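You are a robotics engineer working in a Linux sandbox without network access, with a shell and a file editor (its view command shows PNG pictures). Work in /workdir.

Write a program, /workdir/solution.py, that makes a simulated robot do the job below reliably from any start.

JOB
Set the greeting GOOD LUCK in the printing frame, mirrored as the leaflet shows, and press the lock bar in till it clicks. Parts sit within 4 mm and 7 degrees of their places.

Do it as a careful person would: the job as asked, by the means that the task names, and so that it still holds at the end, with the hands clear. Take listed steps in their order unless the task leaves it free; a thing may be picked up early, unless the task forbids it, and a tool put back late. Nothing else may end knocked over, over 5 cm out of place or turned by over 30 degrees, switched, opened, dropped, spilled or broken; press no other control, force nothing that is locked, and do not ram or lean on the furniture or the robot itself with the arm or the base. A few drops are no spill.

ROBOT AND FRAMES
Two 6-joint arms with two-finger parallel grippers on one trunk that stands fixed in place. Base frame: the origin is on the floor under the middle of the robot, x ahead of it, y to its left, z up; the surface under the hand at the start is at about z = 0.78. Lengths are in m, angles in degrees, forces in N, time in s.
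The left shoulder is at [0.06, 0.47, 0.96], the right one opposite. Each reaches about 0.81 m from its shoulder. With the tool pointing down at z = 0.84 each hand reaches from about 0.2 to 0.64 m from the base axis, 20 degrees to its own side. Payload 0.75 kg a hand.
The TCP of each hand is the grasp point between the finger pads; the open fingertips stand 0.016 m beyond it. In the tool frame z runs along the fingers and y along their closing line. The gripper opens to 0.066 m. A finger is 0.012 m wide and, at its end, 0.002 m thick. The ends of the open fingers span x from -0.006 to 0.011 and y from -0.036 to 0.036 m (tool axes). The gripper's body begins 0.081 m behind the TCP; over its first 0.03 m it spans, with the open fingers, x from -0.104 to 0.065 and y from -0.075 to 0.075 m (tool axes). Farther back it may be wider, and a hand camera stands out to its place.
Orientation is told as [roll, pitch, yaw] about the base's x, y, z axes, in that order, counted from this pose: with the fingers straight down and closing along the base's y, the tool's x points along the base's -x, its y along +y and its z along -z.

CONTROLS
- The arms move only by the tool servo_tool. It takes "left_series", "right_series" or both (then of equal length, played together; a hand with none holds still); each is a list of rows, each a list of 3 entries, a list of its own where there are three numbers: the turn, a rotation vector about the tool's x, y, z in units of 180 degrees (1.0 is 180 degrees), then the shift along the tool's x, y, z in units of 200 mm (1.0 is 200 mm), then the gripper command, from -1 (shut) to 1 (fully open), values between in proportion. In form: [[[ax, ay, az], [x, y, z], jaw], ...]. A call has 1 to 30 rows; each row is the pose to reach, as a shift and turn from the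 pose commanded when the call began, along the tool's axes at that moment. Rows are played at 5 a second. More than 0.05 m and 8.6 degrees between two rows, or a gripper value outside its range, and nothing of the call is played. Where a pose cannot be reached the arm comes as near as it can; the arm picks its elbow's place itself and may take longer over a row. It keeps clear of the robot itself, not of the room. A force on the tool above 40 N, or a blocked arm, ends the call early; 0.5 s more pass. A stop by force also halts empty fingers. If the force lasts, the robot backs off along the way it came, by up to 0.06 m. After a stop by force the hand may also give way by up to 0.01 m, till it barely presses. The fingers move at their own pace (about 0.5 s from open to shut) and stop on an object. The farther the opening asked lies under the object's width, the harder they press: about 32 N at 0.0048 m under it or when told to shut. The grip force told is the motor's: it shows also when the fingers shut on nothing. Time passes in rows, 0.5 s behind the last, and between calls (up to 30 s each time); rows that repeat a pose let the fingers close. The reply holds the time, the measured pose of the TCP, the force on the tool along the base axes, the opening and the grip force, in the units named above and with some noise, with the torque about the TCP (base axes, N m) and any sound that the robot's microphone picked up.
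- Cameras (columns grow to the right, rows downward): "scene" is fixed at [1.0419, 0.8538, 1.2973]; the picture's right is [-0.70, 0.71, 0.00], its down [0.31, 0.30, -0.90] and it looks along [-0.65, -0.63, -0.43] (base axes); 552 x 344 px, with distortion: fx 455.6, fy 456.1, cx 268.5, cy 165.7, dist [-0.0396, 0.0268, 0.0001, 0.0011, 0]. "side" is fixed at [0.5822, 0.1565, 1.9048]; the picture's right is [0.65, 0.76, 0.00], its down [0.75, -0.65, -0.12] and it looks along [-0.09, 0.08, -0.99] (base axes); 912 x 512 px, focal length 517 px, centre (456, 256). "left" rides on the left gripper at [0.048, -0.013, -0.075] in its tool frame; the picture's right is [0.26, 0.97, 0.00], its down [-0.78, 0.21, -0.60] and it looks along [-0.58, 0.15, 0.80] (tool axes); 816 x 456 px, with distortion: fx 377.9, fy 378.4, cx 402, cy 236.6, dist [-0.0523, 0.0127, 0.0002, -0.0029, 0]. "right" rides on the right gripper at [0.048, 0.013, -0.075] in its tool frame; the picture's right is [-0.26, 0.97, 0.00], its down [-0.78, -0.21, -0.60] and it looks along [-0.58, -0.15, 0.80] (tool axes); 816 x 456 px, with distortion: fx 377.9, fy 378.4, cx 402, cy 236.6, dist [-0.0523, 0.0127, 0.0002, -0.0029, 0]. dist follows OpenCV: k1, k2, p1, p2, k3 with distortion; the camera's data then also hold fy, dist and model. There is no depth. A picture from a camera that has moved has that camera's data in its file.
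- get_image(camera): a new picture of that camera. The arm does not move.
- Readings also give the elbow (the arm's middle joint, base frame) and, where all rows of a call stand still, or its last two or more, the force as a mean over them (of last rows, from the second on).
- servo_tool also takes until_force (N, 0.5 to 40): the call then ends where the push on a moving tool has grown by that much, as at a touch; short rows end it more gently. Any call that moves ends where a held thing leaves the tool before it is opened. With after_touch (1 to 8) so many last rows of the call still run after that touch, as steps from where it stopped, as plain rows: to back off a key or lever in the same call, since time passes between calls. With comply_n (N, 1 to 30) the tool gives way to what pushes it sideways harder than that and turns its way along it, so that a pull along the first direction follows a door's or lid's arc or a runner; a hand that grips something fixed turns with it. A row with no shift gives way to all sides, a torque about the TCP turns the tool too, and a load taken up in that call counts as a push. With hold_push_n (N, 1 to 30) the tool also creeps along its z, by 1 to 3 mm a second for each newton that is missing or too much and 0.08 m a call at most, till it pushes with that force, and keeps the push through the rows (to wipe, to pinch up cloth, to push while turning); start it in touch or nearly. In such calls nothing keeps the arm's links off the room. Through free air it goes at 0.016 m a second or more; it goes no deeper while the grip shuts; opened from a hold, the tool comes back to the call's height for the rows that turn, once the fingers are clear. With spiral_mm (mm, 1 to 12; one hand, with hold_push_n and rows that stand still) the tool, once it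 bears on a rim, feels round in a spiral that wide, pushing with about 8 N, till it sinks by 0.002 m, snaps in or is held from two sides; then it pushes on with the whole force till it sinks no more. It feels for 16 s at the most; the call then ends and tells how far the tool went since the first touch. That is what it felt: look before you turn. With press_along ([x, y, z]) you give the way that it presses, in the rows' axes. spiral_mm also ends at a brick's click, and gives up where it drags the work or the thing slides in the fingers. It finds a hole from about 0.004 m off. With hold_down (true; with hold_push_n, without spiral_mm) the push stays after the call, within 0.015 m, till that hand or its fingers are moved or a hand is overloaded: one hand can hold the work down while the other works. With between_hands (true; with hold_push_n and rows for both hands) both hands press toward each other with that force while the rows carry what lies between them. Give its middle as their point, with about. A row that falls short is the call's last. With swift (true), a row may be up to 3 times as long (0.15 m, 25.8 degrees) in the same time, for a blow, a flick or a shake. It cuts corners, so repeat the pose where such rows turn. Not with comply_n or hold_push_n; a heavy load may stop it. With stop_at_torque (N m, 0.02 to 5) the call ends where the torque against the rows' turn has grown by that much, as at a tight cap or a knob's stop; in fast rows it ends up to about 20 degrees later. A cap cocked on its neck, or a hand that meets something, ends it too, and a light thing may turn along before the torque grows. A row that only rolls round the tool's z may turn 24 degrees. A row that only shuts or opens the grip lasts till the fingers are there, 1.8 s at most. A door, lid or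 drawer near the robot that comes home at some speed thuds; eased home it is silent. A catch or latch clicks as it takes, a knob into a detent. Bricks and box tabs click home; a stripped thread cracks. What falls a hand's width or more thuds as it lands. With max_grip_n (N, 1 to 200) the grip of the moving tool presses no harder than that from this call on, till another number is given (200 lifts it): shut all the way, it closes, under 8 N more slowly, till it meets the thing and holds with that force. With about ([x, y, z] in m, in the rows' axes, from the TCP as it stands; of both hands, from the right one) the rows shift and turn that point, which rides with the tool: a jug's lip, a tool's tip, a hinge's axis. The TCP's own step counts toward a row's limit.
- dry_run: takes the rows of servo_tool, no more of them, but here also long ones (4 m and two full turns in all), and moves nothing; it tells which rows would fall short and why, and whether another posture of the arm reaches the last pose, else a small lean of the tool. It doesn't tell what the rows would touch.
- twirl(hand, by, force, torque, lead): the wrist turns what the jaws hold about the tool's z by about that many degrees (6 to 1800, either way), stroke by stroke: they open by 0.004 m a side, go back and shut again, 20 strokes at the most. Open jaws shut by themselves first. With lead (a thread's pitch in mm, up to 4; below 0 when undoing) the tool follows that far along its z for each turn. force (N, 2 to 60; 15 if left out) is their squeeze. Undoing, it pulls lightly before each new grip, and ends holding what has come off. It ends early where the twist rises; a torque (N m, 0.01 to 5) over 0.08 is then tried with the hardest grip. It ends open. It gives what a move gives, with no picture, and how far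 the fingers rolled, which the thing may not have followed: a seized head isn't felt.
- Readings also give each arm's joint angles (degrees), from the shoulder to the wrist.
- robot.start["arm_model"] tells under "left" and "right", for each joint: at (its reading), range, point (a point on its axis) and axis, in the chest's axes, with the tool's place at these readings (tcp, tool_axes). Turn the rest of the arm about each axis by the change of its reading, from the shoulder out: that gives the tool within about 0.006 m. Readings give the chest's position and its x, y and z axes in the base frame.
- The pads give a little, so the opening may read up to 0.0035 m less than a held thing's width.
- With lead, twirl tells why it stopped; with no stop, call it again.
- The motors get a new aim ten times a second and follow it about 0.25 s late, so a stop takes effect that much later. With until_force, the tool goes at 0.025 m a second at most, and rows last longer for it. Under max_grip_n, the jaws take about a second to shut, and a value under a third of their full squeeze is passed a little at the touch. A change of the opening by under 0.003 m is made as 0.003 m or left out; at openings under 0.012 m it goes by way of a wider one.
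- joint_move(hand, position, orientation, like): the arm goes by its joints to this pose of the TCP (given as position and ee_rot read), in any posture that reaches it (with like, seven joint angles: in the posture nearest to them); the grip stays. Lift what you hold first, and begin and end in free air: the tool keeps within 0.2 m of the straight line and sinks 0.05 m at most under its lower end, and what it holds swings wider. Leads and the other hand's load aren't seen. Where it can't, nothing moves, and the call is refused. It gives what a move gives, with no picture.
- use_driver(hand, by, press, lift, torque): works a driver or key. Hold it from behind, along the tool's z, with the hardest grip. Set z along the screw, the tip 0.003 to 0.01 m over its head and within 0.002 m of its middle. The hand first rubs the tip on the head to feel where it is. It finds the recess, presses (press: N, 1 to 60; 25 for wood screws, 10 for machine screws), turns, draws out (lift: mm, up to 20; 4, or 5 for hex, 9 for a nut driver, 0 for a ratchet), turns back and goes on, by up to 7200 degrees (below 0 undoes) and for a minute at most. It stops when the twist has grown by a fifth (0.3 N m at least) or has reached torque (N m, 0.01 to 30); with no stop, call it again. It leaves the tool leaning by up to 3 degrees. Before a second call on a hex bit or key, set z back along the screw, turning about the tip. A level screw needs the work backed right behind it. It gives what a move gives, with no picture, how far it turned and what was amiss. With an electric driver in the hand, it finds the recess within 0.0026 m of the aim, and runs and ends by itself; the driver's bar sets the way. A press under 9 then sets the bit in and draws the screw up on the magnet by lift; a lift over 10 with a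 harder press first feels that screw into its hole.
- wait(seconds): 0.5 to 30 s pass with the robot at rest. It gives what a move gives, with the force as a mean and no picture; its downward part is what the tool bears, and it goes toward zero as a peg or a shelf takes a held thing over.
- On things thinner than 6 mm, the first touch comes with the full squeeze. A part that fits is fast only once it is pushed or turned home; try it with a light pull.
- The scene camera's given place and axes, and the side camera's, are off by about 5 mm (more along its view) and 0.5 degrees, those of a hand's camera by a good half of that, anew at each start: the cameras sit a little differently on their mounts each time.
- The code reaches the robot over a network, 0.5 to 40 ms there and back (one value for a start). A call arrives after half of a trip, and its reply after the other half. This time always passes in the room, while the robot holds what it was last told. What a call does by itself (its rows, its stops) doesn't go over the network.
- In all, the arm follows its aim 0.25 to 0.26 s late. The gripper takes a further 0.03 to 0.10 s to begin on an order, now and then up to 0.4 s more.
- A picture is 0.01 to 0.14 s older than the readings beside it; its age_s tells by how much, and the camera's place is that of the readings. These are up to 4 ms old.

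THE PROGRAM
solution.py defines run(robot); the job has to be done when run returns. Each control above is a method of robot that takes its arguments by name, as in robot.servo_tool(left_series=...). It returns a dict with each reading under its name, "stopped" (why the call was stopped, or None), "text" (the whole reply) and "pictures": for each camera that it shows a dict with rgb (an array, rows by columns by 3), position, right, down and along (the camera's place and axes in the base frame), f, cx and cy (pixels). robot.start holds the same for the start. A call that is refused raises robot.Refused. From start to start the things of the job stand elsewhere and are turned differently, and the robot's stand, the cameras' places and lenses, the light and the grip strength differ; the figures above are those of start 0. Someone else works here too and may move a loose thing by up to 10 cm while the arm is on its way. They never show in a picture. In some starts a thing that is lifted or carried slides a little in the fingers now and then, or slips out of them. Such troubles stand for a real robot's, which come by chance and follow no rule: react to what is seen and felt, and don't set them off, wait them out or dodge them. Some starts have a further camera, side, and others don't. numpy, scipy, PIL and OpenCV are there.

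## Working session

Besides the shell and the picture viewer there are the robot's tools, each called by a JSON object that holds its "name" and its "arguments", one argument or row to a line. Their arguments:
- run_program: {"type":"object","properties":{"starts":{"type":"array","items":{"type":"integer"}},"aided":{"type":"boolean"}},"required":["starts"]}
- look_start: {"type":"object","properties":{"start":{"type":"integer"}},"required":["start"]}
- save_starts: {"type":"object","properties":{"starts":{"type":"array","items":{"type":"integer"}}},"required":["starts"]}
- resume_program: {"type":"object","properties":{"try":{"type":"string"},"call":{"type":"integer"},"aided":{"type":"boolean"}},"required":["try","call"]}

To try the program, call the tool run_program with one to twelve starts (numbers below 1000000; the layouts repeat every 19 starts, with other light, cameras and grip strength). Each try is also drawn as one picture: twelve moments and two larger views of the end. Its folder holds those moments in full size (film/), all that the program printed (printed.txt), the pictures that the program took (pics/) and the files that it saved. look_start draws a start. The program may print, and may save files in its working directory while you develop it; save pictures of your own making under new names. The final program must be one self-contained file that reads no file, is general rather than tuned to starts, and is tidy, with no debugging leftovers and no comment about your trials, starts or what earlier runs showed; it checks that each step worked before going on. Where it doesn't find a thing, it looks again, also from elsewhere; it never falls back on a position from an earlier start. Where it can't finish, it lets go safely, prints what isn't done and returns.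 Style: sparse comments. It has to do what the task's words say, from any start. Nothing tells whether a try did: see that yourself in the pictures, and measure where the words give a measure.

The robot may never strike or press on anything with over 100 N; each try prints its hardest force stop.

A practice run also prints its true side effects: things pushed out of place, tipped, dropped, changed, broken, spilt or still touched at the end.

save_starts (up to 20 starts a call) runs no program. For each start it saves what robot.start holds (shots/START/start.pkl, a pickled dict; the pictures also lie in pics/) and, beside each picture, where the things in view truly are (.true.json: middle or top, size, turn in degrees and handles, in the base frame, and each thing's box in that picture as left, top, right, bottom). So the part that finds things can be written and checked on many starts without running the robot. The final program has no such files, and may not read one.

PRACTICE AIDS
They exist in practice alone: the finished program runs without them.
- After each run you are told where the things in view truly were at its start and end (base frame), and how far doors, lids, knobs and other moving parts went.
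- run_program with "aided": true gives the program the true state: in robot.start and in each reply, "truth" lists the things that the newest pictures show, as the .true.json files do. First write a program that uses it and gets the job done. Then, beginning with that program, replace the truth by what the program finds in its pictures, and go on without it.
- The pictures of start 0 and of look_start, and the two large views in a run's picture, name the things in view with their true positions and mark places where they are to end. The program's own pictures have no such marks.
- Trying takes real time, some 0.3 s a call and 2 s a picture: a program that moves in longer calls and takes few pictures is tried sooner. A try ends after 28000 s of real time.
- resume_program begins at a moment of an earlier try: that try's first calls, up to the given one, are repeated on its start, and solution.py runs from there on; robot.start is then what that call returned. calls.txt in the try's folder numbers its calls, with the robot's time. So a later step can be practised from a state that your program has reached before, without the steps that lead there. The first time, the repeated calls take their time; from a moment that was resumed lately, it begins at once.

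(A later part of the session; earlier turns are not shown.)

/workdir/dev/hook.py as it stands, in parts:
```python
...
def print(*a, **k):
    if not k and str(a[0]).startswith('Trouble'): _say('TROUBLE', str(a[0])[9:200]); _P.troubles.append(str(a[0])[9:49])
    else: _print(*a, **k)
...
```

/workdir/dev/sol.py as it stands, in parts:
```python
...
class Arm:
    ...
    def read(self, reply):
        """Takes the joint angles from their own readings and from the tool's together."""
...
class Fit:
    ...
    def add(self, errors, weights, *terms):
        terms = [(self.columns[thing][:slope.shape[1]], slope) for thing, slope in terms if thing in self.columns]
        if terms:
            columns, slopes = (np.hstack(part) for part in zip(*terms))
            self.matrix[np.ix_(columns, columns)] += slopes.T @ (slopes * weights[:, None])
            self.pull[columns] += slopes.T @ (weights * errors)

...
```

```bash
cd /workdir; cat src/4_vision.py
```

```text
# ---------------------------------------------------------------- measuring in pictures

def sample(image, pixels, method=cv2.INTER_LINEAR):
    pixels = pixels.astype(np.float32)
    return cv2.remap(image, pixels[..., 0], pixels[..., 1], method, borderMode=cv2.BORDER_REPLICATE)


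class View:
    """A picture of a hand camera, and where that camera was."""

    def __init__(self, arm, picture):
        self.arm, self.q, self.opening = arm, arm.q, arm.opening
        self.image = picture['rgb'].astype(np.float32) / 255
        self.focus = np.array([picture['f'], picture.get('fy', picture['f'])])
        self.centre = np.array([picture['cx'], picture['cy']])
        self.distortion = np.array(picture.get('dist', np.zeros(5)), float)
        self.at, self.expected = arm.hand() @ arm.camera_in_hand, arm.camera(arm.q)
        self.doubt = np.repeat([MM, 0.2 * DEG], 3)
        tone = cv2.blur(np.sqrt(self.image + 0.01), (3, 1))
        self.grain = max(np.median(length(tone[2::8] - tone[:-2:8])), 0.005)
        self.edge_maps = None
        self.mask_hand()

    def mask_hand(self):
        hidden = np.zeros(self.image.shape[:2], np.uint8)
        wedge = [[x, y, z] for z, back, front, *ys in FINGER for x in (back, front) for y in ys]
        knuckle = [[x * MM, y * MM, z * MM] for x, z in arc(17, -68, 11, 11, -70, 110) for y in (6, 29)]
        parts = [(points + Y * self.opening / 2) * [1, side, 1] for points in (wedge, knuckle) for side in (-1, 1)]
        for points in parts:
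            local = apply(inverse(self.arm.camera_in_hand), points)
            local = ((local + local[:, None]) / 2).reshape(-1, 3)
            cv2.fillConvexPoly(hidden, cv2.convexHull(self.pixels(local).astype(np.int32)), 1)
        self.free = 1 - cv2.dilate(hidden, np.ones((7, 7)))
        self.free[:4] = self.free[-4:] = self.free[:, :4] = self.free[:, -4:] = 0

    def pixels(self, local):
        flat = local[..., :2] / np.maximum(local[..., 2:], MM)
        x, y = flat[..., 0], flat[..., 1]
        k1, k2, p1, p2, k3 = self.distortion
        r = np.minimum(x * x + y * y, 2)
        bend = 1 + r * (k1 + r * (k2 + r * k3))
        tight = r < 2
        return np.stack([x * bend + tight * (2 * p1 * x * y + p2 * (r + 2 * x * x)),
                         y * bend + tight * (2 * p2 * x * y + p1 * (r + 2 * y * y))], -1) * self.focus + self.centre

    def local(self, points):
        return (points - origin(self.at)) @ axes(self.at)

    def project(self, points):
        return self.pixels(self.local(points))

    def shows(self, pixels):
        height, width = self.free.shape
        return self.free[np.clip(pixels[..., 1], 0, height - 1).astype(int),
                         np.clip(pixels[..., 0], 0, width - 1).astype(int)] > 0

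    def rays(self, pixels):
        flat = cv2.undistortPoints(((pixels - self.centre) / self.focus)[:, None], AXES, self.distortion)[:, 0]
        return np.c_[flat, np.ones(len(flat))]

    def hidden(self, points, bodies, own=None):
        result = np.zeros(len(points), bool)
        eye, middle = origin(self.at), points.mean(0)
        sight = unit(middle - eye)
        for body in bodies:
            if (length(np.cross(body.centre - eye, sight))
                    > length(body.half) + length(points - middle).max() + 10 * MM):
                continue
            grow = 0.4 * MM if body is not own and body.name not in ('board', 'frame') else -0.3 * MM
            for at, half in body.boxes():
                start, way = (points - origin(at)) @ axes(at), (eye - points) @ axes(at) + 1e-12
                low, high = (-half - grow - start) / way, (half + grow - start) / way
                leaves = np.maximum(low, high).min(1)
                result |= (leaves > np.minimum(low, high).max(1)) & (leaves > 0.005)
        return result

    def edges(self, body, others):
        """The body's edge points in sight: their numbers, pixels and normals in the picture."""
        shape, turned = body.shape, axes(body.at).T
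        own = shape.points * body.stretch
        points = apply(body.at, own)
        slant = dot(shape.normals, unit((origin(self.at) - body.centre) @ turned.T - own)[:, None])
        facing, pixels = slant > 0, self.project(points)
        seen = np.flatnonzero(np.where(shape.ridges, facing.any(1), (slant > [0.4, 0]).all(1)) & self.shows(pixels))
        if len(seen):
            seen = seen[~self.hidden(points[seen], {body, *others}, body)]
        points, pixels = points[seen], pixels[seen]
        along = self.project(points + 0.1 * MM * shape.directions[seen] @ turned) - pixels
        normals = unit(along)[:, ::-1] * [-1, 1]
        spans = shape.spans[seen] @ turned
        widths = np.abs(dot(self.project(points[:, None] + spans) - pixels[:, None], normals[:, None]))
        clear = ((~facing[seen] | (widths > 3.5) | ~spans.any(-1)).all(1)
                 & (length(along) * self.local(points)[:, 2] > 0.025 * MM * self.focus[0]))
        return seen[clear], pixels[clear], normals[clear]

    def profiles(self, pixels, normals, reach):
        """Offsets across the edges, with the contrast there as seen and in linear light."""
        steps = np.arange(-reach - 2, reach + 2.1, 0.5)
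        line = pixels[:, None] + steps[:, None] * normals[:, None]
        along = (normals[:, ::-1] * [1, -1])[:, None]
        colours = sum(sample(self.image, line + k * along, cv2.INTER_CUBIC) for k in (-1.2, 0, 1.2)).clip(0) / 3
        tone, light = np.sqrt(colours + 0.01), colours ** 2.2
        return ((steps[3:] + steps[:-3]) / 2, length(tone[:, 3:] - tone[:, :-3]) / self.grain,
                length(light[:, 3:] - light[:, :-3]))

    def find_edges(self, pixels, normals, reach):
        """The offset of the likeliest edge near each point, and how clear it is (0 to 1)."""
        offsets, contrast, light = self.profiles(pixels, normals, reach)
        inner = contrast[:, 2:-2]
        peaks = (inner >= contrast[:, 1:-3]) & (inner > contrast[:, 3:-1])
        score = peaks * np.minimum(inner, 10 + 0.1 * inner) * np.exp(-(offsets[2:-2] / reach) ** 2)
        rows, best = np.arange(len(pixels)), score.argmax(1) + 2
        clear = np.clip((contrast[rows, best] - 1.8) / 4, 0, 1) * (score.max(1) > 0)
        best += np.argmax([light[rows, best + k] for k in (-1, 0, 1)], 0) - 1
        a, b, c = (light[rows, best + k] for k in (-1, 0, 1))
        return offsets[best] + np.clip(0.25 * (a - c) / np.minimum(a - 2 * b + c, -1e-9), -0.5, 0.5), clear

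    def slopes(self, points, normals):
        """How far a pixel moves along its normal when its point moves."""
        local = self.local(points)
        return (np.c_[normals, -dot(normals, local[:, :2]) / local[:, 2]]
                * self.focus[0] / local[:, 2:] @ axes(self.at).T)


def levers(slopes, points, centre):
    return np.c_[slopes, np.cross(points - centre, slopes)]


class Fit:
    """One least-squares step for the poses of views and bodies, and for the arms' calibration."""

    def __init__(self, views, bodies=(), arms=()):
        self.views, self.bodies, self.arms = views, bodies, arms
        things = [*views, *bodies, *arms]
        sizes = [6] * len(views) + [9] * len(bodies) + [len(Arm.SPREAD)] * len(arms)
        self.columns = dict(zip(things, np.split(np.arange(sum(sizes)), np.cumsum(sizes))))
        self.matrix, self.pull = np.zeros((sum(sizes),) * 2), np.zeros(sum(sizes))

    def add(self, errors, weights, *terms):
        terms = [(self.columns[thing][:slope.shape[1]], slope) for thing, slope in terms if thing in self.columns]
        if terms:
            columns, slopes = (np.hstack(part) for part in zip(*terms))
            self.matrix[np.ix_(columns, columns)] += slopes.T @ (slopes * weights[:, None])
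            self.pull[columns] += slopes.T @ (weights * errors)

    def solve(self):
        for view in self.views:
            if view.arm in self.arms:
                model = view.arm.camera(view.q)
                tweaks = view.arm.calibration + 1e-5 * np.eye(len(Arm.SPREAD))
                slopes = step_between(model, view.arm.camera(view.q, tweaks)).T / 1e-5
                self.add(step_between(view.at, model), np.repeat([0.25 * MM, 0.05 * DEG], 3) ** -2,
                         (view, np.eye(6)), (view.arm, -slopes))
            else:
                self.add(step_between(view.at, view.expected), view.doubt ** -2, (view, np.eye(6)))
        for body in self.bodies:
            doubt = np.r_[body.doubt, [0.06 if body.elastic else 1e-5] * 3]
            slopes, lever = block_diag(body.doubt_axes.T, body.doubt_axes.T, AXES), np.eye(6)
            if body.carrier:
                lever[:3] = levers(AXES, body.centre, body.carrier.centre)
            self.add(slopes @ np.r_[step_between(body.at, body.expected), (1 - body.stretch) * body.elastic], doubt ** -2,
                     (body, slopes), (body.carrier, -slopes[:, :6] @ lever))
        for arm in self.arms:
            self.add(-arm.calibration, Arm.SPREAD ** -2, (arm, np.eye(len(Arm.SPREAD))))
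        step = np.linalg.solve(self.matrix, self.pull)
        for thing in [*self.views, *self.bodies]:
            thing.at = nudged(thing.at, step[self.columns[thing]])
        for body in self.bodies:
            body.stretch = body.stretch + step[self.columns[body][6:]]
        for arm in self.arms:
            arm.calibration = arm.calibration + step[self.columns[arm]]


def match_features(views):
    """Pairs of views with the rays along which both see the same spots."""
    sift, found = cv2.SIFT_create(700, contrastThreshold=0.02), []
    for view in views:
        grey = np.sqrt(view.image.mean(2))
        points, codes = sift.detectAndCompute((grey * 255).astype(np.uint8), cv2.erode(view.free, np.ones((13, 13))))
        if len(points) > 10:
            found.append((view, view.rays(np.array([point.pt for point in points]) - 0.25),
                          np.sqrt(codes / codes.sum(1, keepdims=True))))
    pairs = []
    for (a, rays_a, codes_a), (b, rays_b, codes_b) in itertools.combinations(found, 2):
        distance = 2 - 2 * codes_a @ codes_b.T
        best, two = distance.argmin(1), np.partition(distance, 1, axis=1)
        good = (two[:, 0] < 0.65 * two[:, 1]) & (distance.argmin(0)[best] == np.arange(len(best)))
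        if good.sum() >= 5:
            pairs.append((a, b, rays_a[good], rays_b[best[good]]))
    return pairs


def add_features(fit, pairs, slack):
    """Rays to one spot meet, and mostly near the table's top."""
    for a, b, *rays in pairs:
        rays = [ray @ axes(view.at).T for view, ray in zip((a, b), rays)]
        leans = [ray / np.minimum(ray[:, 2:], -0.1) for ray in rays]
        hits = [origin(view.at) + lean * (TABLE_HEIGHT + 6 * MM - view.at[2, 3]) for view, lean in zip((a, b), leans)]
        parallax, apart = leans[0] - leans[1], hits[1] - hits[0]
        ways = [np.cross(Z, unit(parallax)), unit(parallax)]
        doubts = [slack, np.hypot(slack, 15 * MM * length(parallax))]
        errors = [dot(apart, way) for way in ways]
        trust = (1 + (errors[0] / doubts[0]) ** 2 + (errors[1] / doubts[1]) ** 2) ** -2
        for way, error, share in zip(ways, errors, (0.2, 0.2 * (slack > 3 * MM))):
            slopes = [levers(way - Z * dot(way, lean)[:, None], hit, origin(view.at))
                      for view, lean, hit in zip((a, b), leans, hits)]
            fit.add(error, share * trust / slack ** 2, (a, slopes[0]), (b, -slopes[1]))


def calibrate(views, pairs):
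    arms = list(dict.fromkeys(view.arm for view in views))
    for slack in np.repeat([60, 30, 15, 8, 4, 2, 1, 0.5], 3) * MM:
        fit = Fit(views, arms=arms)
        add_features(fit, pairs, slack)
        fit.solve()


def refine(views, bodies, others=(), reaches=(5, 3, 2), cameras=False, arms=(), pairs=()):
    """Moves the bodies, and the cameras if asked, till the bodies' edges lie on the pictures'."""
    everything = {*bodies, *others}
    for reach in reaches:
        matches = []
        for view, body in itertools.product(views, bodies):
            seen, pixels, normals = view.edges(body, everything)
            if len(seen):
                offsets, clear = view.find_edges(pixels, normals, reach)
                matches.append((view, body, seen, pixels + offsets[:, None] * normals, normals, clear))
        for slack in (reach / 2, reach / 3):
            fit = Fit(views if cameras else [], bodies, arms)
            add_features(fit, pairs, 0.5 * MM)
            for view, body, seen, found, normals, clear in matches:
                own = body.shape.points[seen]
                points = apply(body.at, own * body.stretch)
                errors, slopes = dot(found - view.project(points), normals), view.slopes(points, normals)
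                fit.add(errors, clear / (1 + (errors / slack) ** 2) ** 2,
                        (view, -levers(slopes, points, origin(view.at))),
                        (body, np.c_[levers(slopes, points, body.centre), slopes @ axes(body.at) * own]))
            fit.solve()


def edge_hits(views, body, others):
    """For each of the body's edge points in sight, whether it lies on an edge (0 to 1)."""
    hits = [[]]
    for view in views:
        seen, pixels, normals = view.edges(body, others)
        if len(seen):
            offsets, clear = view.find_edges(pixels, normals, 2)
            hits.append(np.minimum(3 * clear, 1) * (np.abs(offsets) < 1))
    return np.concatenate(hits)


def support(views, body, others):
    """The share of the body's edge points in sight that lie on an edge, and their number."""
    hits = edge_hits(views, body, others)
    return hits.sum() / max(len(hits), 1), len(hits)


def best_step(views, bodies, others, steps, along=AXES):
    """Which of the steps along these axes best brings the bodies onto edges; short ones are preferred."""
    score = -5 * np.sqrt(length(steps / (np.abs(steps).max(0) + 1e-9)))
    steps = (steps.reshape(-1, 2, 3) @ along.T).reshape(-1, 6)
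    for view, body in itertools.product(views, bodies):
        seen, pixels, normals = view.edges(body, {*bodies, *others})
        if len(seen):
            points = apply(body.at, body.shape.points[seen] * body.stretch)
            moves = levers(view.slopes(points, normals), points, bodies[0].centre) @ steps.T
            offsets, contrast, _ = view.profiles(pixels, normals, min(np.ceil(np.abs(moves).max()), 40))
            ridge = contrast >= cv2.dilate(contrast, np.ones((1, 5)))
            gain = cv2.dilate((ridge * np.clip((contrast - 1.8) / 6, 0, 1)).astype(np.float32), np.ones((1, 5)))
            gain = cv2.GaussianBlur(gain, (9, 1), 2)
            index = np.clip(np.round((moves - offsets[0]) * 2), 0, len(offsets) - 1).astype(int)
            score = score + np.take_along_axis(gain, index, 1).sum(0)
    return steps[score.argmax()]


def slide(views, bodies, others, steps):
    """Moves bodies together by the best of the steps, if they fit better after it."""
    def share():
        return np.mean([0, *np.concatenate([edge_hits(views, body, others) for body in bodies])])

    first, before, poses = bodies[0], share(), [body.at for body in bodies]
    step = best_step(views, bodies, others, steps, about(Z, heading(first.at)))
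    if step.any():
        motion = nudged(first.at, step) @ inverse(first.at)
        for body in bodies:
            body.at = motion @ body.at
        refine(views, bodies, others, (4, 3, 2))
        if share() < before + 0.02:
            for body, at in zip(bodies, poses):
                body.at = at


def find_fingers(arm, views):
    """Measures where the camera sits relative to the fingertips, from their outline."""
    view = copy.copy(views[0])
    view.image = np.median([other.image for other in views], 0)
    view.free = np.ones_like(view.free)
    view.at = view.expected = arm.camera_in_hand
    view.doubt = np.repeat([3 * MM, 0.3 * DEG], 3)
    fingers = Body('fingers', np.eye(4), FIXED)
    fingers.shape = shape = Shape(Z)
    opening = np.mean([other.opening for other in views])
    for side in (-1, 1):
        def corner(z, x, y):
            section = finger_section(z * MM)
            return np.array([section[x], side * (section[y] + opening / 2), z * MM])
        for start, end in (((0, 1, 3), (-22, 1, 3)), ((0, 0, 2), (-37, 0, 2)), ((0, 0, 2), (0, 1, 2))):
            shape.line(corner(*start), corner(*end), (-Z, -Z), spacing=1.5 * MM)
    shape.solids.append((Z, 0 * Z))
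    shape.done()
    for reach in (6, 2):
        steps = grid(*[np.linspace(-reach, reach, 13) * MM] * 3, [0], [0], [0])
        view.at = shifted(view.at, -best_step([view], [fingers], [], steps)[:3])
    refine([view], [fingers], [], (6, 4, 3, 2, 2), cameras=True)
    if support([view], fingers, [])[0] > 0.7:
        arm.camera_in_hand = view.at
        for other in views:
            other.mask_hand()
        return True
    return False
```

```bash
cd /workdir; cat src/5_find.py; cat dev/hook.py
```

```text
# ---------------------------------------------------------------- finding things

class Chart:
    """The table seen from above, put together from several views."""

    def __init__(self, views, middle, size, cell):
        self.views, self.cell = views, cell
        self.shape = tuple(np.ceil(np.array(size) / cell / 8).astype(int) * 8)
        self.corner = np.array(middle[:2]) - (np.array(self.shape) - 1) * cell / 2
        self.places = self.corner + cell * np.moveaxis(np.indices(self.shape), 0, -1)

    def flatten(self, view, image, height):
        coarse = self.corner + self.cell * (8 * np.moveaxis(np.indices(np.array(self.shape) // 8 + 2), 0, -1) - 4.5)
        pixels = view.project(np.dstack([coarse, np.full(coarse.shape[:2], height)])).astype(np.float32)
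        pixels = cv2.resize(pixels, None, fx=8, fy=8)[8:-8, 8:-8]
        return cv2.remap(image, pixels, None, cv2.INTER_LINEAR)

    def colours(self, height):
        """The logarithms of red, green and blue, as the median over the views."""
        layers = np.array([self.flatten(view, np.dstack([view.image, view.free]).astype(np.float32), height)
                           for view in self.views])
        seen = layers[..., 3:] > 0.99
        ranked = np.sort(np.where(seen, layers[..., :3], 1), axis=0)
        return np.log(np.take_along_axis(ranked, np.maximum(seen.sum(0) - 1, 0)[None] // 2, 0)[0] + 0.03)

    def relief(self, floor):
        """How surely something stands above the board's height, and the height of its top."""
        details, heights = [], floor + np.arange(0, 60, 2.5) * MM
        for view in self.views:
            tone = cv2.GaussianBlur(np.log(view.image + 0.03), (0, 0), 1)
            tone -= cv2.blur(tone, (15, 15))
            tone /= np.sqrt(cv2.blur(dot(tone, tone), (9, 9)) + 0.04 ** 2)[..., None]
            details.append(np.dstack([tone, np.ones_like(tone[..., 0])])
                           * cv2.erode(view.free, np.ones((9, 9)))[..., None])
        agreement = []
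        for height in heights:
            total = squares = 0
            for view, detail in zip(self.views, details):
                layer = self.flatten(view, detail, height)
                total, squares = total + layer, squares + layer * layer
            pairs = total * total - squares
            agreement.append(cv2.GaussianBlur(pairs[..., :3].sum(2) / np.maximum(pairs[..., 3], 4),
                                              (0, 0), 5 * MM / self.cell))
        low, high = np.split(np.array(agreement), [6])
        return high.max(0) - low[:5].max(0), heights[6 + high.argmax(0)]

    def covered(self, boxes, margin):
        mask = np.zeros(self.shape, np.uint8)
        for at, half in boxes:
            corners = (apply(at, grid(*[(-1, 1)] * 3) * (half + margin))[:, :2] - self.corner) / self.cell
            cv2.fillConvexPoly(mask, cv2.convexHull(np.round(corners[:, ::-1]).astype(np.int32)), 1)
        return mask > 0

    def peaks(self, score, count, apart):
        score, found = score.copy(), []
        for _ in range(count):
            cell = np.unravel_index(score.argmax(), self.shape)
            found.append(cell)
            score[length(self.places - self.places[cell]) < apart] = -np.inf
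        return found

    def rectangles(self, score, size, rim, count, yaws=np.arange(0, 180, 3) * DEG):
        """Places and yaws of rectangles that score higher than the rim around them."""
        reach = int((length(np.array(size[:2])) / 2 + rim) / self.cell)
        offsets = self.cell * (np.moveaxis(np.indices((2 * reach + 1,) * 2), 0, -1) - reach)
        results = []
        for yaw in yaws:
            outside = (np.abs(offsets @ about(Z, yaw)[:2, :2]) - np.array(size[:2]) / 2).max(-1)
            inside = outside < 0
            around = ~inside & (outside < rim)
            results.append(cv2.filter2D(score.astype(np.float32), -1, inside / inside.sum() - around / around.sum()))
        results = np.array(results)
        return [(self.places[cell], yaws[results[:, cell[0], cell[1]].argmax()])
                for cell in self.peaks(results.max(0), count, 25 * MM)]


def nearest_views(views, point, count=7):
    showing = [view for view in views if view.shows(view.project(point))]
    return sorted(showing, key=lambda view: length(origin(view.at) - point))[:count]


def edge_maps(view):
    """For eight directions, how near each pixel is to an edge across that direction."""
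    if view.edge_maps is None:
        tone = cv2.GaussianBlur(np.sqrt(view.image + 0.01), (0, 0), 1)
        across, down = (cv2.Sobel(tone, -1, *order) / (5 * view.grain) for order in ((1, 0), (0, 1)))
        xx, xy, yy = dot(across, across), dot(across, down), dot(down, down)
        maps = []
        for angle in np.arange(8) * np.pi / 8:
            swing = (xx - yy) / 2 * np.cos(2 * angle) + xy * np.sin(2 * angle)
            power = np.sqrt(np.abs((xx + yy) / 2 + swing)) - np.sqrt(np.abs((xx + yy) / 2 - swing))
            power = cv2.GaussianBlur(np.sqrt(np.clip((power - 0.5) / 5, 0, 1)), (0, 0), 1.2)
            maps.append(np.round((power - 0.3) * 100) * view.free)
        view.edge_maps = np.array(maps, np.int8)
    return view.edge_maps


def search(views, name, centre, turns, spread, others, pivot=0 * Z, doubt=LOOSE):
    """The best fitting body of that name among the turns, with its pivot near the centre; and its support."""
    shape = SHAPES[name]
    some = np.linspace(0, len(shape.points) - 1, 48 if name == 'block' else 110).astype(int)
    points, directions = (part[some] @ transposed(turns) for part in (shape.points - pivot, shape.directions))
    shifts = grid(*[np.linspace(-far, far, 1 + 2 * round(far / (2 * MM))) for far in spread])
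    score = np.zeros((len(turns), len(shifts)))
    views = nearest_views(views, centre)
    for view in views:
        eye = (origin(view.at) - centre) @ turns + pivot
        facing = dot(shape.normals[some], (eye[:, None] - shape.points[some])[:, :, None]) > 0
        seen = np.where(shape.ridges[some], facing.any(-1), facing.all(-1))
        pixels = view.project(centre + points)
        along = view.project(centre + points + directions * MM) - pixels
        bins = np.round(np.arctan2(along[..., 0], -along[..., 1]) * 8 / np.pi).astype(int) % 8
        maps = edge_maps(view)
        strides = np.array([1, maps.shape[2]])
        seen &= ((pixels >= 0) & (pixels < maps.shape[:0:-1])).all(-1)
        index = bins * maps[0].size + np.round(pixels).astype(int) @ strides - 2 * maps.size * ~seen
        moves = np.round(view.project(centre + shifts) - view.project(centre)).astype(int) @ strides
        for k, spots in enumerate(index):
            score[k] += maps.take(spots[:, None] + moves, mode='clip').sum(0, dtype=np.int32)
    best = (None, 0)
    for _ in range(2 if views else 0):
        k, shift = np.unravel_index(score.argmax(), score.shape)
        score[length(rotvec(turns @ turns[k].T)) < 13 * DEG] = -np.inf
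        body = Body(name, pose(turns[k], centre + shifts[shift] - turns[k] @ pivot), doubt)
        refine(views, [body], others, (4, 3, 2, 2))
        share, count = support(views, body, others)
        best = max(best, (body, share * (count > 40)), key=lambda found: found[1])
    return best


def polish(views, body, others):
    """Refines a poorly fitting body from nearby poses too, and keeps the best fit."""
    best = (support(views, body, others)[0], body.at, body.stretch)
    for step in np.tile(np.vstack([np.eye(6), -np.eye(6)])[::-1], (2, 1)) * np.repeat([3 * MM, 10 * DEG], 3):
        if best[0] < 0.85:
            body.expect(best[1] @ nudged(np.eye(4), step), LOOSE)
            refine(views, [body], others, (4, 3, 2))
            best = max(best, (support(views, body, others)[0], body.at, body.stretch), key=lambda fit: fit[0])
    share, body.at, body.stretch = best
    return share


def paint(views, body, points):
    """The logarithm of the colour that most views see at these points of a body."""
    colours = [[np.zeros(3)]]
    for view in nearest_views(views, body.centre):
        pixels = view.project(apply(body.at, points))
        colours.append(sample(view.image, pixels[None])[0][view.shows(pixels)])
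    return np.log(np.median(np.vstack(colours), 0) + 0.03)


def letter_patterns():
    """Every letter in four turns, each also slightly askew, at 2 px a millimetre."""
    names, patterns = [], []
    for letter, quarter, skew in itertools.product(LETTERS, range(4), (-8, 0, 8)):
        warp = cv2.getRotationMatrix2D((139.5, 139.5), -90 * quarter - skew, 1)
        image = cv2.warpAffine(draw_letter(letter).astype(np.float32), warp, (280, 280))
        image = cv2.resize(cv2.GaussianBlur(image, (0, 0), 6), (56, 56), interpolation=cv2.INTER_AREA)
        names.append((letter, (90 * quarter + skew) * DEG))
        patterns.append(image)
    return names, np.array(patterns)


PATTERN_NAMES, PATTERNS = letter_patterns()
FACES = np.array([AXES, about(X, np.pi / 2), about(X, -np.pi / 2), about(Y, np.pi / 2), about(Y, -np.pi / 2),
                  about(X, np.pi)])


def read_face(views, body, face, others):
    """How well a letter matches one face of a block, that letter and the block's pose; None if unseen."""
    plane = body.at @ pose(face, face[:, 2] * (np.abs(face[:, 2]) @ body.half + RELIEF * (0.8 - (body.name == 'block') / 2)))
    points = apply(plane, np.c_[grid(*[(np.arange(56) - 27.5) * MM / 2] * 2)[:, ::-1], np.zeros(56 * 56)])
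    others = [other for other in others if other is not body]
    total = weight = parallax = 0
    for view in views:
        sight = origin(view.at) - origin(plane)
        slant, pixels = unit(sight) @ plane[:3, 2], view.project(points)
        if slant > 0.3 and view.shows(pixels).mean() > 0.97 and not view.hidden(origin(plane)[None], others)[0]:
            colours = sample(view.image, pixels.reshape(56, 56, 2))
            share = slant ** 4 / length(sight) ** 2
            total = total + share * np.log((colours[..., 2] + 0.03) / (colours[..., 0] + 0.03))
            parallax = parallax + share * unit(sight) @ axes(plane) / slant
            weight += share
    if not weight:
        return None
    walls = np.round(np.outer(np.linspace(-0.2, 0.8, 9), parallax[1::-1] / weight) * RELIEF / (MM / 2)).astype(int)
    patterns = np.max([np.roll(PATTERNS, wall, (1, 2)) for wall in np.unique(walls, axis=0)], 0)
    patterns = patterns[:, 6:-6, 6:-6].reshape(len(patterns), -1)
    windows = np.lib.stride_tricks.sliding_window_view(total / weight, (44, 44)).reshape(169, -1)
    windows = windows - windows.mean(1, keepdims=True)
    match = windows @ unit(patterns - patterns.mean(1, keepdims=True)).T / np.maximum(length(windows), 0.12 * 44)[:, None]
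    place, best = np.unravel_index(match.argmax(), match.shape)
    letter, angle = PATTERN_NAMES[best]
    shift = np.r_[(place % 13 - 6) * MM / 2, (place // 13 - 6) * MM / 2, -BLOCK_HEIGHT / 2 - 0.8 * RELIEF]
    return match.max(), letter, plane @ pose(about(Z, angle), shift)


def read_block(views, body, others):
    """The block as a letter if one of its faces shows one, else as it was."""
    others = [other for other in others if other is not body]
    readings = [read_face(views, body, face, others) for face in FACES]
    for match, letter, at in sorted(filter(None, readings), key=lambda reading: -reading[0])[:2]:
        for _ in range(2 if match > 0.55 else 0):
            block = Body(letter, at)
            near = nearest_views(views, block.centre)
            refine(near, [block], others, (4, 3, 2, 2))
            match, letter, at = read_face(views, block, AXES, others) or (0, letter, at)
            if (match > 0.75 and letter == block.name and support(near, block, others)[0] > 0.55
                    and abs(at[:3, 1] @ block.at[:3, 1]) > 0.9):
                return block
    return body


def misread(view, body, others):
    """Whether a close view clearly shows another letter on a block, or its letter turned."""
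    match, letter, at = read_face([view], body, AXES, others) or (0, '', None)
    return match > 0.88 and (letter != body.name or (at[:3, 1] @ body.at[:3, 1]) ** (1 + (letter == 'O')) < 0.7)


def leaning(angles, directions):
    return np.array([AXES] + [turn(angle * DEG * about(Z, way * DEG)[:, 0])
                              for angle in angles for way in range(0, 360, 360 // directions)])


def find_board(views):
    chart = Chart(views, (0.42, 0), (0.6, 1.1), 3 * MM)
    colours = chart.colours(TABLE_HEIGHT + BOARD[2])
    green = np.clip(colours[..., 1] - colours[..., 0], -0.1, 0.25)
    (place, yaw), = chart.rectangles(green, BOARD, 20 * MM, 1, yaws=np.arange(-30, 30, 1.5) * DEG)
    board = Body('board', pose(about(Z, yaw), np.r_[place, TABLE_HEIGHT + BOARD[2] / 2]),
                 np.r_[10 * MM, 10 * MM, 2 * MM, 0.02 * DEG, 0.02 * DEG, 3 * DEG])
    refine(views, [board], reaches=(8, 5, 3, 2))
    return board if support(views, board, [])[0] > 0.5 else None


def find_leaflet(views, board):
    """The white sheet that stands beyond the board's left end."""
    steps = grid(np.arange(-150, -40, 3) * MM, np.arange(255, 360, 3) * MM, np.arange(-9, 10, 1.5) * DEG)
    poses = pose(about(Z, steps[:, 2]) @ about(Y, -LEAFLET_SLOPE),
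                 board.centre + np.c_[steps[:, :2], np.full(len(steps), 2 * MM - BOARD[2] / 2)])
    along = np.linspace(5, 150, 14)[:, None] * MM
    points, inward = np.vstack([1.6 * along * X, along * Y]), np.repeat([Y, X], len(along), 0) * 3 * MM
    score = np.zeros(len(poses))
    for view in views:
        inside, outside = (view.project(apply(poses, points + side * inward)) for side in (1, -1))
        white = np.log(cv2.blur(view.image, (3, 3)) + 0.03) @ np.float32([-1.5, 0, 2])
        score += (np.clip(sample(white, inside) - sample(white, outside), -0.2, 0.2)
                  * view.shows(inside) * view.shows(outside)).sum(1)
    leaflet = Body('leaflet', poses[score.argmax()], np.r_[4 * MM, 4 * MM, MM, 0.1 * DEG, 0.3 * DEG, 2 * DEG])
    refine(views, [leaflet], reaches=(6, 4, 3, 2))
    share, count = support(views, leaflet, [])
    return leaflet if share > 0.55 and count > 30 else None


def find_frame(chart, colours, floor, others):
    """The frame, on either side of its red stripe."""
    found = (None, 0.5)
    for place, yaw in chart.rectangles(np.clip(colours[..., 0] - colours[..., 1], 0.1, 0.9), STRIPE, 4 * MM, 3):
        for facing in about(Z, yaw + np.array([0, np.pi])):
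            turns = leaning((5, 10), 8)[:, None] @ facing @ about(Z, np.array([-1.5, 0, 1.5]) * DEG)
            centre = np.r_[place, floor + 12 * MM] - STRIPE_PLACE[1] * facing[:, 1]
            frame, share = search(chart.views, 'frame', centre, turns.reshape(-1, 3, 3), [2 * MM, 2 * MM, 4 * MM], others)
            if share > found[1] and has_its_colour(chart.views, frame):
                found = (frame, share)
        if found[1] > 0.75:
            break
    return found[0]


def find_bar(name, chart, colours, raised, floor, others):
    """The spacer by its brown wood, the lock by its brass knob."""
    red, green, blue = np.moveaxis(colours, 2, 0)
    if name == 'spacer':
        brown = np.where(cv2.dilate(raised, np.ones((7, 7))) > 0.1, np.clip(red - green, 0.1, 0.6), 0.1)
        spots = [spot for cue in (brown, np.clip(raised, 0, 0.4)) for spot in chart.rectangles(cue, SPACER, 12 * MM, 3)]
        angles, pivot = grid(range(-30, 31, 15), range(-15, 16, 5), range(-2, 3, 2)), 0 * Z
    else:
        spots = chart.rectangles(np.clip(green - blue, 0.35, 1), KNOB, 6 * MM, 3)
        angles, pivot = grid(range(-120, 121, 15), range(-12, 13, 6), np.arange(-7.5, 8, 2.5)), KNOB[2] * Z
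    found = (None, 0.5)
    for place, yaw in spots:
        turns = about(Z, yaw) @ Rotation.from_euler('xyz', angles, degrees=True).as_matrix()
        bar, share = search(chart.views, name, np.r_[place, floor + 18 * MM], turns, [8 * MM, 8 * MM, 12 * MM], others, pivot)
        if share > found[1] and has_its_colour(chart.views, bar):
            found = (bar, share)
        if found[1] > 0.7:
            break
    return found[0]


def has_its_colour(views, body):
    along = np.outer(np.linspace(-1, 1, 9), X)
    if body.name == 'lock':
        knob = paint(views, body, along * 10 * MM + Z * 13 * MM)
        ends = paint(views, body, along[[0, 1, -2, -1]] * 40 * MM)
        return knob[0] - knob[2] > ends[0] - ends[2] + 0.25 and ends[0] - ends[2] < 0.3
    if body.name == 'frame':
        return paint(views, body, along * 30 * MM + STRIPE_PLACE) @ [1, -1, 0] > 0.3
    red, green, blue = paint(views, body, along * 0.8 * body.half)
    return red - green > 0.12 if body.name == 'spacer' else red - blue > 0.1


def find_block(views, centre, others):
    best = (None, 0.45)
    flat = about(Z, np.arange(0, 90, 7.5) * DEG)
    for turns in (flat, (leaning((15, 30), 12)[1:, None] @ flat).reshape(-1, 3, 3)):
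        block, share = search(views, 'block', centre, turns, [8 * MM, 8 * MM, 6 * MM], others)
        if share > 0.25:
            letter = read_block(views, block, others)
            if letter is not block:
                return letter
            if share > best[1] and has_its_colour(views, block):
                best = (block, share)
    return best[0]


def find_things(views, middle, size, bodies, wanted, leaflet):
    """Adds to the bodies the wanted frame and bars, and all blocks, that stand in this area."""
    floor = bodies[0].centre[2] - BOARD[2] / 2
    chart = Chart(views, middle, size, 1.5 * MM)
    raised, tops = chart.relief(floor)
    colours = chart.colours(floor + 22 * MM)
    raised *= (chart.places[..., 0] > TABLE_EDGE + 20 * MM) & ~chart.covered([leaflet], 0)

    def unexplained():
        parts = [box for body in bodies[1:] for box in body.boxes()[body.name == 'frame':]]
        return raised * ~chart.covered(parts, 4 * MM)

    for name in wanted:
        body = (find_frame(chart, colours, floor, bodies) if name == 'frame'
                else find_bar(name, chart, colours, unexplained(), floor, bodies))
        bodies += [body] if body else []
    wooden = cv2.dilate(cv2.blur(colours[..., 0] - colours[..., 2], (9, 9)), np.ones((5, 5))) > 0.1
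    for cell in chart.peaks(unexplained() * wooden, 30, 18 * MM):
        if unexplained()[cell] > 0.18:
            block = find_block(views, np.r_[chart.places[cell], tops[cell] - 12 * MM], bodies)
            if block and block.centre[2] > floor + 7 * MM and clearance(
                    block.centre[None, None], 6 * MM, [box for body in bodies for box in body.boxes()])[0] > 0:
                bodies.append(block)

# ---- dev hook
import pickle as _pk, traceback as _tb, time as _time, os as _os, sys as _sys
np.set_printoptions(precision=1, suppress=True, linewidth=200)
class _Proxy:
    def __init__(s, robot):
        s._r = robot; s.Refused = robot.Refused; s.start = robot.start; s.log = [('start', {}, s._pack(robot.start))]; s.t = robot.start.get('time_s', 0); s.base = 0; s.troubles = []
    def _pack(s, r):
        r = dict(r)
        if r.get('pictures'):
            r['pictures'] = {k: dict(p, rgb=cv2.imencode('.png', p['rgb'])[1]) for k, p in r['pictures'].items() if k in ('left', 'right')}
        return r
    def __getattr__(s, name):
        f = getattr(s._r, name)
        def call(**kw):
            try: r = f(**kw)
            except s._r.Refused as e:
                s.log.append((name, kw, {'refused': str(e)})); _say('REFUSED', name, e); raise
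            s.t = r.get('time_s', s.t)
            for line in r.get('text', '').split('\n'):
                if any(w in line.lower() for w in ('sound', 'heard', 'click', 'thud', 'stopped', 'short')): _say('TEXT', line[:300])
            s.log.append((name, kw, s._pack(r))); return r
        return call
_P = None; _notes = []; _looks = []; _out = open('trace.txt', 'w')
def _n(): return _P.base + len(_P.log) - 1
def _say(*a): print('%4d %5.0f' % (_n(), _P.t), *a, file=_out, flush=True)
def _mm(step): return np.r_[step[:3] * 1000, np.degrees(step[3:])]
def _wrap(cls, name):
    def deco(f):
        old = getattr(cls, name)
        setattr(cls, name, lambda self, *a, **k: f(old, self, *a, **k))
    return deco
def _world(job): return [(b.name, b.at.copy(), b.stretch.copy()) for b in job.bodies]
def _state(job):
    return dict(n=_n(), arms=[{k: v for k, v in a.__dict__.items() if k not in ('robot', 'reply', 'load')} for a in job.arms], bodies=_world(job),
                active=job.active and job.active.name, other={k: v for k, v in job.__dict__.items() if k not in ('robot', 'arms', 'bodies', 'active') and not k.startswith('_')})
def _restore(job, st):
    for a, d in zip(job.arms, st['arms']): a.__dict__.update(d)
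    job.bodies = []
    for name, at, stretch in st['bodies']:
        b = Body(name, at, FIXED if name == 'board' else SEEN); b.stretch = stretch; b.elastic = False; job.bodies.append(b)
    job.active = next((a for a in job.arms if a.name == st['active']), None); job.__dict__.update(st['other'])
@_wrap(Arm, 'follow')
def _(old, self, path, *a, **k):
    q0, c0, w0 = self.q, self.command, self.way
    old(self, path, *a, **k)
    _notes.append(dict(n=_n(), hand=self.name, q0=q0, path=np.array(path), q=self.q, cmd=self.command, cmd0=c0, way0=w0, way=self.way, a=a, k=k))
@_wrap(Arm, 'line')
def _(old, self, *goals, **k):
    d = length(origin(goals[-1]) - origin(self.hand())); old(self, *goals, **k); e = _mm(step_between(goals[-1], self.hand())); f = np.array(self.reply[self.name + '_force'])
    fr = _JOB and _JOB.find('frame'); tag = ''
    if fr and length(fr.centre - origin(self.hand())) < .08: e = (e.reshape(2, 3) @ axes(fr.at)).ravel(); f = f @ axes(fr.at); tag = 'uv'
    _say('   line %.0f' % (d * 1000), tag, e, 'F', f.round())
_JOB = None
@_wrap(Workshop, '__init__')
def _(old, self, robot):
    global _JOB
    _JOB = self; old(self, robot)
@_wrap(Arm, 'grip')
def _(old, self, o, **k):
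    old(self, o, **k); _say('   grip %.1f -> %.1f F %.0f' % (o * 1000, self.opening * 1000, self.reply[self.name + '_finger_force']))
@_wrap(Workshop, 'photo')
def _(old, self, arm):
    self._view = old(self, arm); return self._view
@_wrap(Workshop, 'look')
def _(old, self, arm, sought=None):
    f0 = self.find('frame') and self.find('frame').at; before = sought and sought.at; held = arm.held; w0 = _world(self); t = _time.process_time(); d0 = arm.drift
    try: return old(self, arm, sought)
    finally:
        v = self._view; fr = self.find('frame')
        _looks.append(dict(n=_n(), hand=arm.name, q=v.q, opening=v.opening, at=v.at, cih=arm.camera_in_hand, before=w0, after=_world(self), model=arm.camera(v.q), drift0=d0, held0=held,
                           load=arm.load and (arm.load.name, arm.load.at.copy(), arm.load.stretch), sought=sought and sought in self.bodies and self.bodies.index(sought)))
        s = ['  look %.1fs drift' % (_time.process_time() - t), _mm(step_between(arm.camera(v.q), v.at))]
        if fr and sought is not fr and length(_mm(step_between(f0, fr.at))) > 1: s += ['| fr', (_mm(step_between(f0, fr.at)).reshape(2, 3) @ axes(fr.at)).ravel()[[0, 1, 5]]]
        if sought: s += ['|', sought.name, _mm(step_between(before, sought.at)), 's%.2f/%d' % support([v], sought, self.bodies + [arm.load] * bool(arm.load))]
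        if arm.load: s += ['| held', _mm(step_between(held, arm.held)), 's%.2f/%d' % support([v], arm.load, self.bodies)]
        b = arm.load or sought
        if b and fr and b is not fr and length(b.centre - fr.centre) < .08:
            k = min((k for k in range(len(SLOTS)) if SLOTS[k][0] == b.name), key=lambda k: length(origin(inverse(fr.at) @ b.at) - SLOTS[k][1]), default=None)
            if k is not None: s += ['| slot', min((_mm(step_between(p, inverse(fr.at) @ b.at)) for p in slot_poses(k)), key=lambda e: abs(e[5]))]
        _say(*s)
@_wrap(Workshop, 'take_stock')
def _(old, self, views, *a):
    t = _time.process_time(); old(self, views, *a)
    _say('stock %.0fs' % (_time.process_time() - t), len(views), '@%.0f,%.0f,%.0f' % (*a[0][:2] * 1000, a[1][0] * 500), ' '.join('%s(%.0f,%.0f,%.0f T%.0f)' % (b.name, *(b.centre * 1000 - [0, 0, 780]), np.degrees(np.arccos(np.clip(b.at[2, 2], -1, 1)))) for b in self.bodies))
@_wrap(Job, 'plan')
def _(old, self, body, *a, **k):
    t = _time.process_time(); r = old(self, body, *a, **k)
    if r: _say('plan %.1fs' % (_time.process_time() - t), body.name, r[0].name, 'axis', np.abs(r[1][:3, 1]).argmax(), 'lean %.0f -> %.0f' % tuple(np.degrees(np.arccos(-(p @ r[1])[2, 2] * .9999)) for p in (body.at, r[3])), body.centre * 1000, '->', origin(r[3]) * 1000, 'SLOT' if r[4] else 'stage')
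    return r
@_wrap(Job, 'step')
def _(old, self):
    _pk.dump(_state(self), open('state_%d.pkl' % _n(), 'wb')); _say('STEP'); return old(self)
@_wrap(Job, 'recover')
def _(old, self):
    _say('RECOVER', np.array(self.unchecked) * 1000); return old(self)
_print = print
def print(*a, **k):
    if not k and str(a[0]).startswith('Trouble'): _say('TROUBLE', str(a[0])[9:200]); _P.troubles.append(str(a[0])[9:49])
    else: _print(*a, **k)
@_wrap(Job, 'shift_frame')
def _(old, self, k):
    _say('SHIFT', self.find('frame').centre * 1000); old(self, k); _say('SHIFTED', self.find('frame').centre * 1000, self.frame_goal is not None)
@_wrap(Arm, 'push')
def _(old, self, q, f):
    old(self, q, f); _say('   push %.0f' % length(f), _mm(step_between(self.forward(q), self.forward(self.q))), self.reply[self.name + '_force'])
@_wrap(Workshop, 'survey')
def _(old, self):
    if not _RESUME: return old(self)
    _restore(self, _RESUME)
_RESUME = None
if globals().get('RESUME'): _RESUME = _pk.load(open('/workdir/runs/%s/state_%d.pkl' % RESUME, 'rb'))
_run = run
def run(robot):
    global _P
    _P = p = _Proxy(robot); t = _time.process_time()
    if _RESUME:
        p.base = _RESUME['n']; p.start = dict(_pk.load(open('/workdir/shots/0/start.pkl', 'rb')))
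    try: _run(p)
    except Exception: print(_tb.format_exc()[-900:]); _say(_tb.format_exc())
    finally:
        print('cpu %.0f calls %d pics %d' % (_time.process_time() - t, len(p.log), sum(c[0] == 'get_image' for c in p.log)), len(p.troubles), list(dict.fromkeys(p.troubles))[:4])
        _pk.dump((p.log, _notes, _looks, p.base), open('log.pkl', 'wb'))
```

```bash
cd /workdir; awk 'length>120{print FILENAME":"FNR": "length}' src/*.py; python3 -m pyflakes dev/sol.py 2>&1 | head; python3 -m pycodestyle --version 2>&1 | head -1; cat dev/ed.py; python3 - <<'E'
import ast,re
src=open('/workdir/dev/sol.py').read()
t=ast.parse(src)
names=set()
for n in ast.walk(t):
    if isinstance(n,(ast.FunctionDef,ast.ClassDef)): names.add(n.name)
    if isinstance(n,ast.Name) and isinstance(n.ctx,ast.Store): names.add(n.id)
    if isinstance(n,ast.Attribute) and isinstance(n.ctx,ast.Store): names.add(n.attr)
    if isinstance(n,ast.arg): names.add(n.arg)
print([n for n in names if len(re.findall(r'\b%s\b'%n,src))<2])
for f in ast.walk(t):
    if isinstance(f,ast.FunctionDef):
        st={n.id for n in ast.walk(f) if isinstance(n,ast.Name) and isinstance(n.ctx,ast.Store)}|{a.arg for a in f.args.args}
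        ld={n.id for n in ast.walk(f) if isinstance(n,ast.Name) and isinstance(n.ctx,ast.Load)}
        u=st-ld-{'_'}
        if u: print(f.name,u)
E
```

```text
src/4_vision.py:162: 122
src/5_find.py:172: 125
src/5_find.py:192: 122
src/5_find.py:263: 122
src/5_find.py:284: 126
src/7_shop.py:192: 121
src/7_shop.py:202: 125
src/8_job.py:32: 123
src/8_job.py:64: 123
src/8_job.py:126: 125
src/8_job.py:246: 123
src/8_job.py:292: 125
src/8_job.py:308: 133
python3.13: No module named pyflakes
python3.13: No module named pycodestyle
def sub(f,a,b,n=1):
    f='/workdir/src/'+f if '/' not in f else f
    s=open(f).read(); assert a in s,(f,a); open(f,'w').write(s.replace(a,b) if n==0 else s.replace(a,b,n))
def cut(f,a,b,new):
    f='/workdir/src/'+f if '/' not in f else f
    s=open(f).read(); i=s.index(a); j=s.index(b,i+1) if b else len(s); open(f,'w').write(s[:i]+new+s[j:])
[]
seek {'self'}
```

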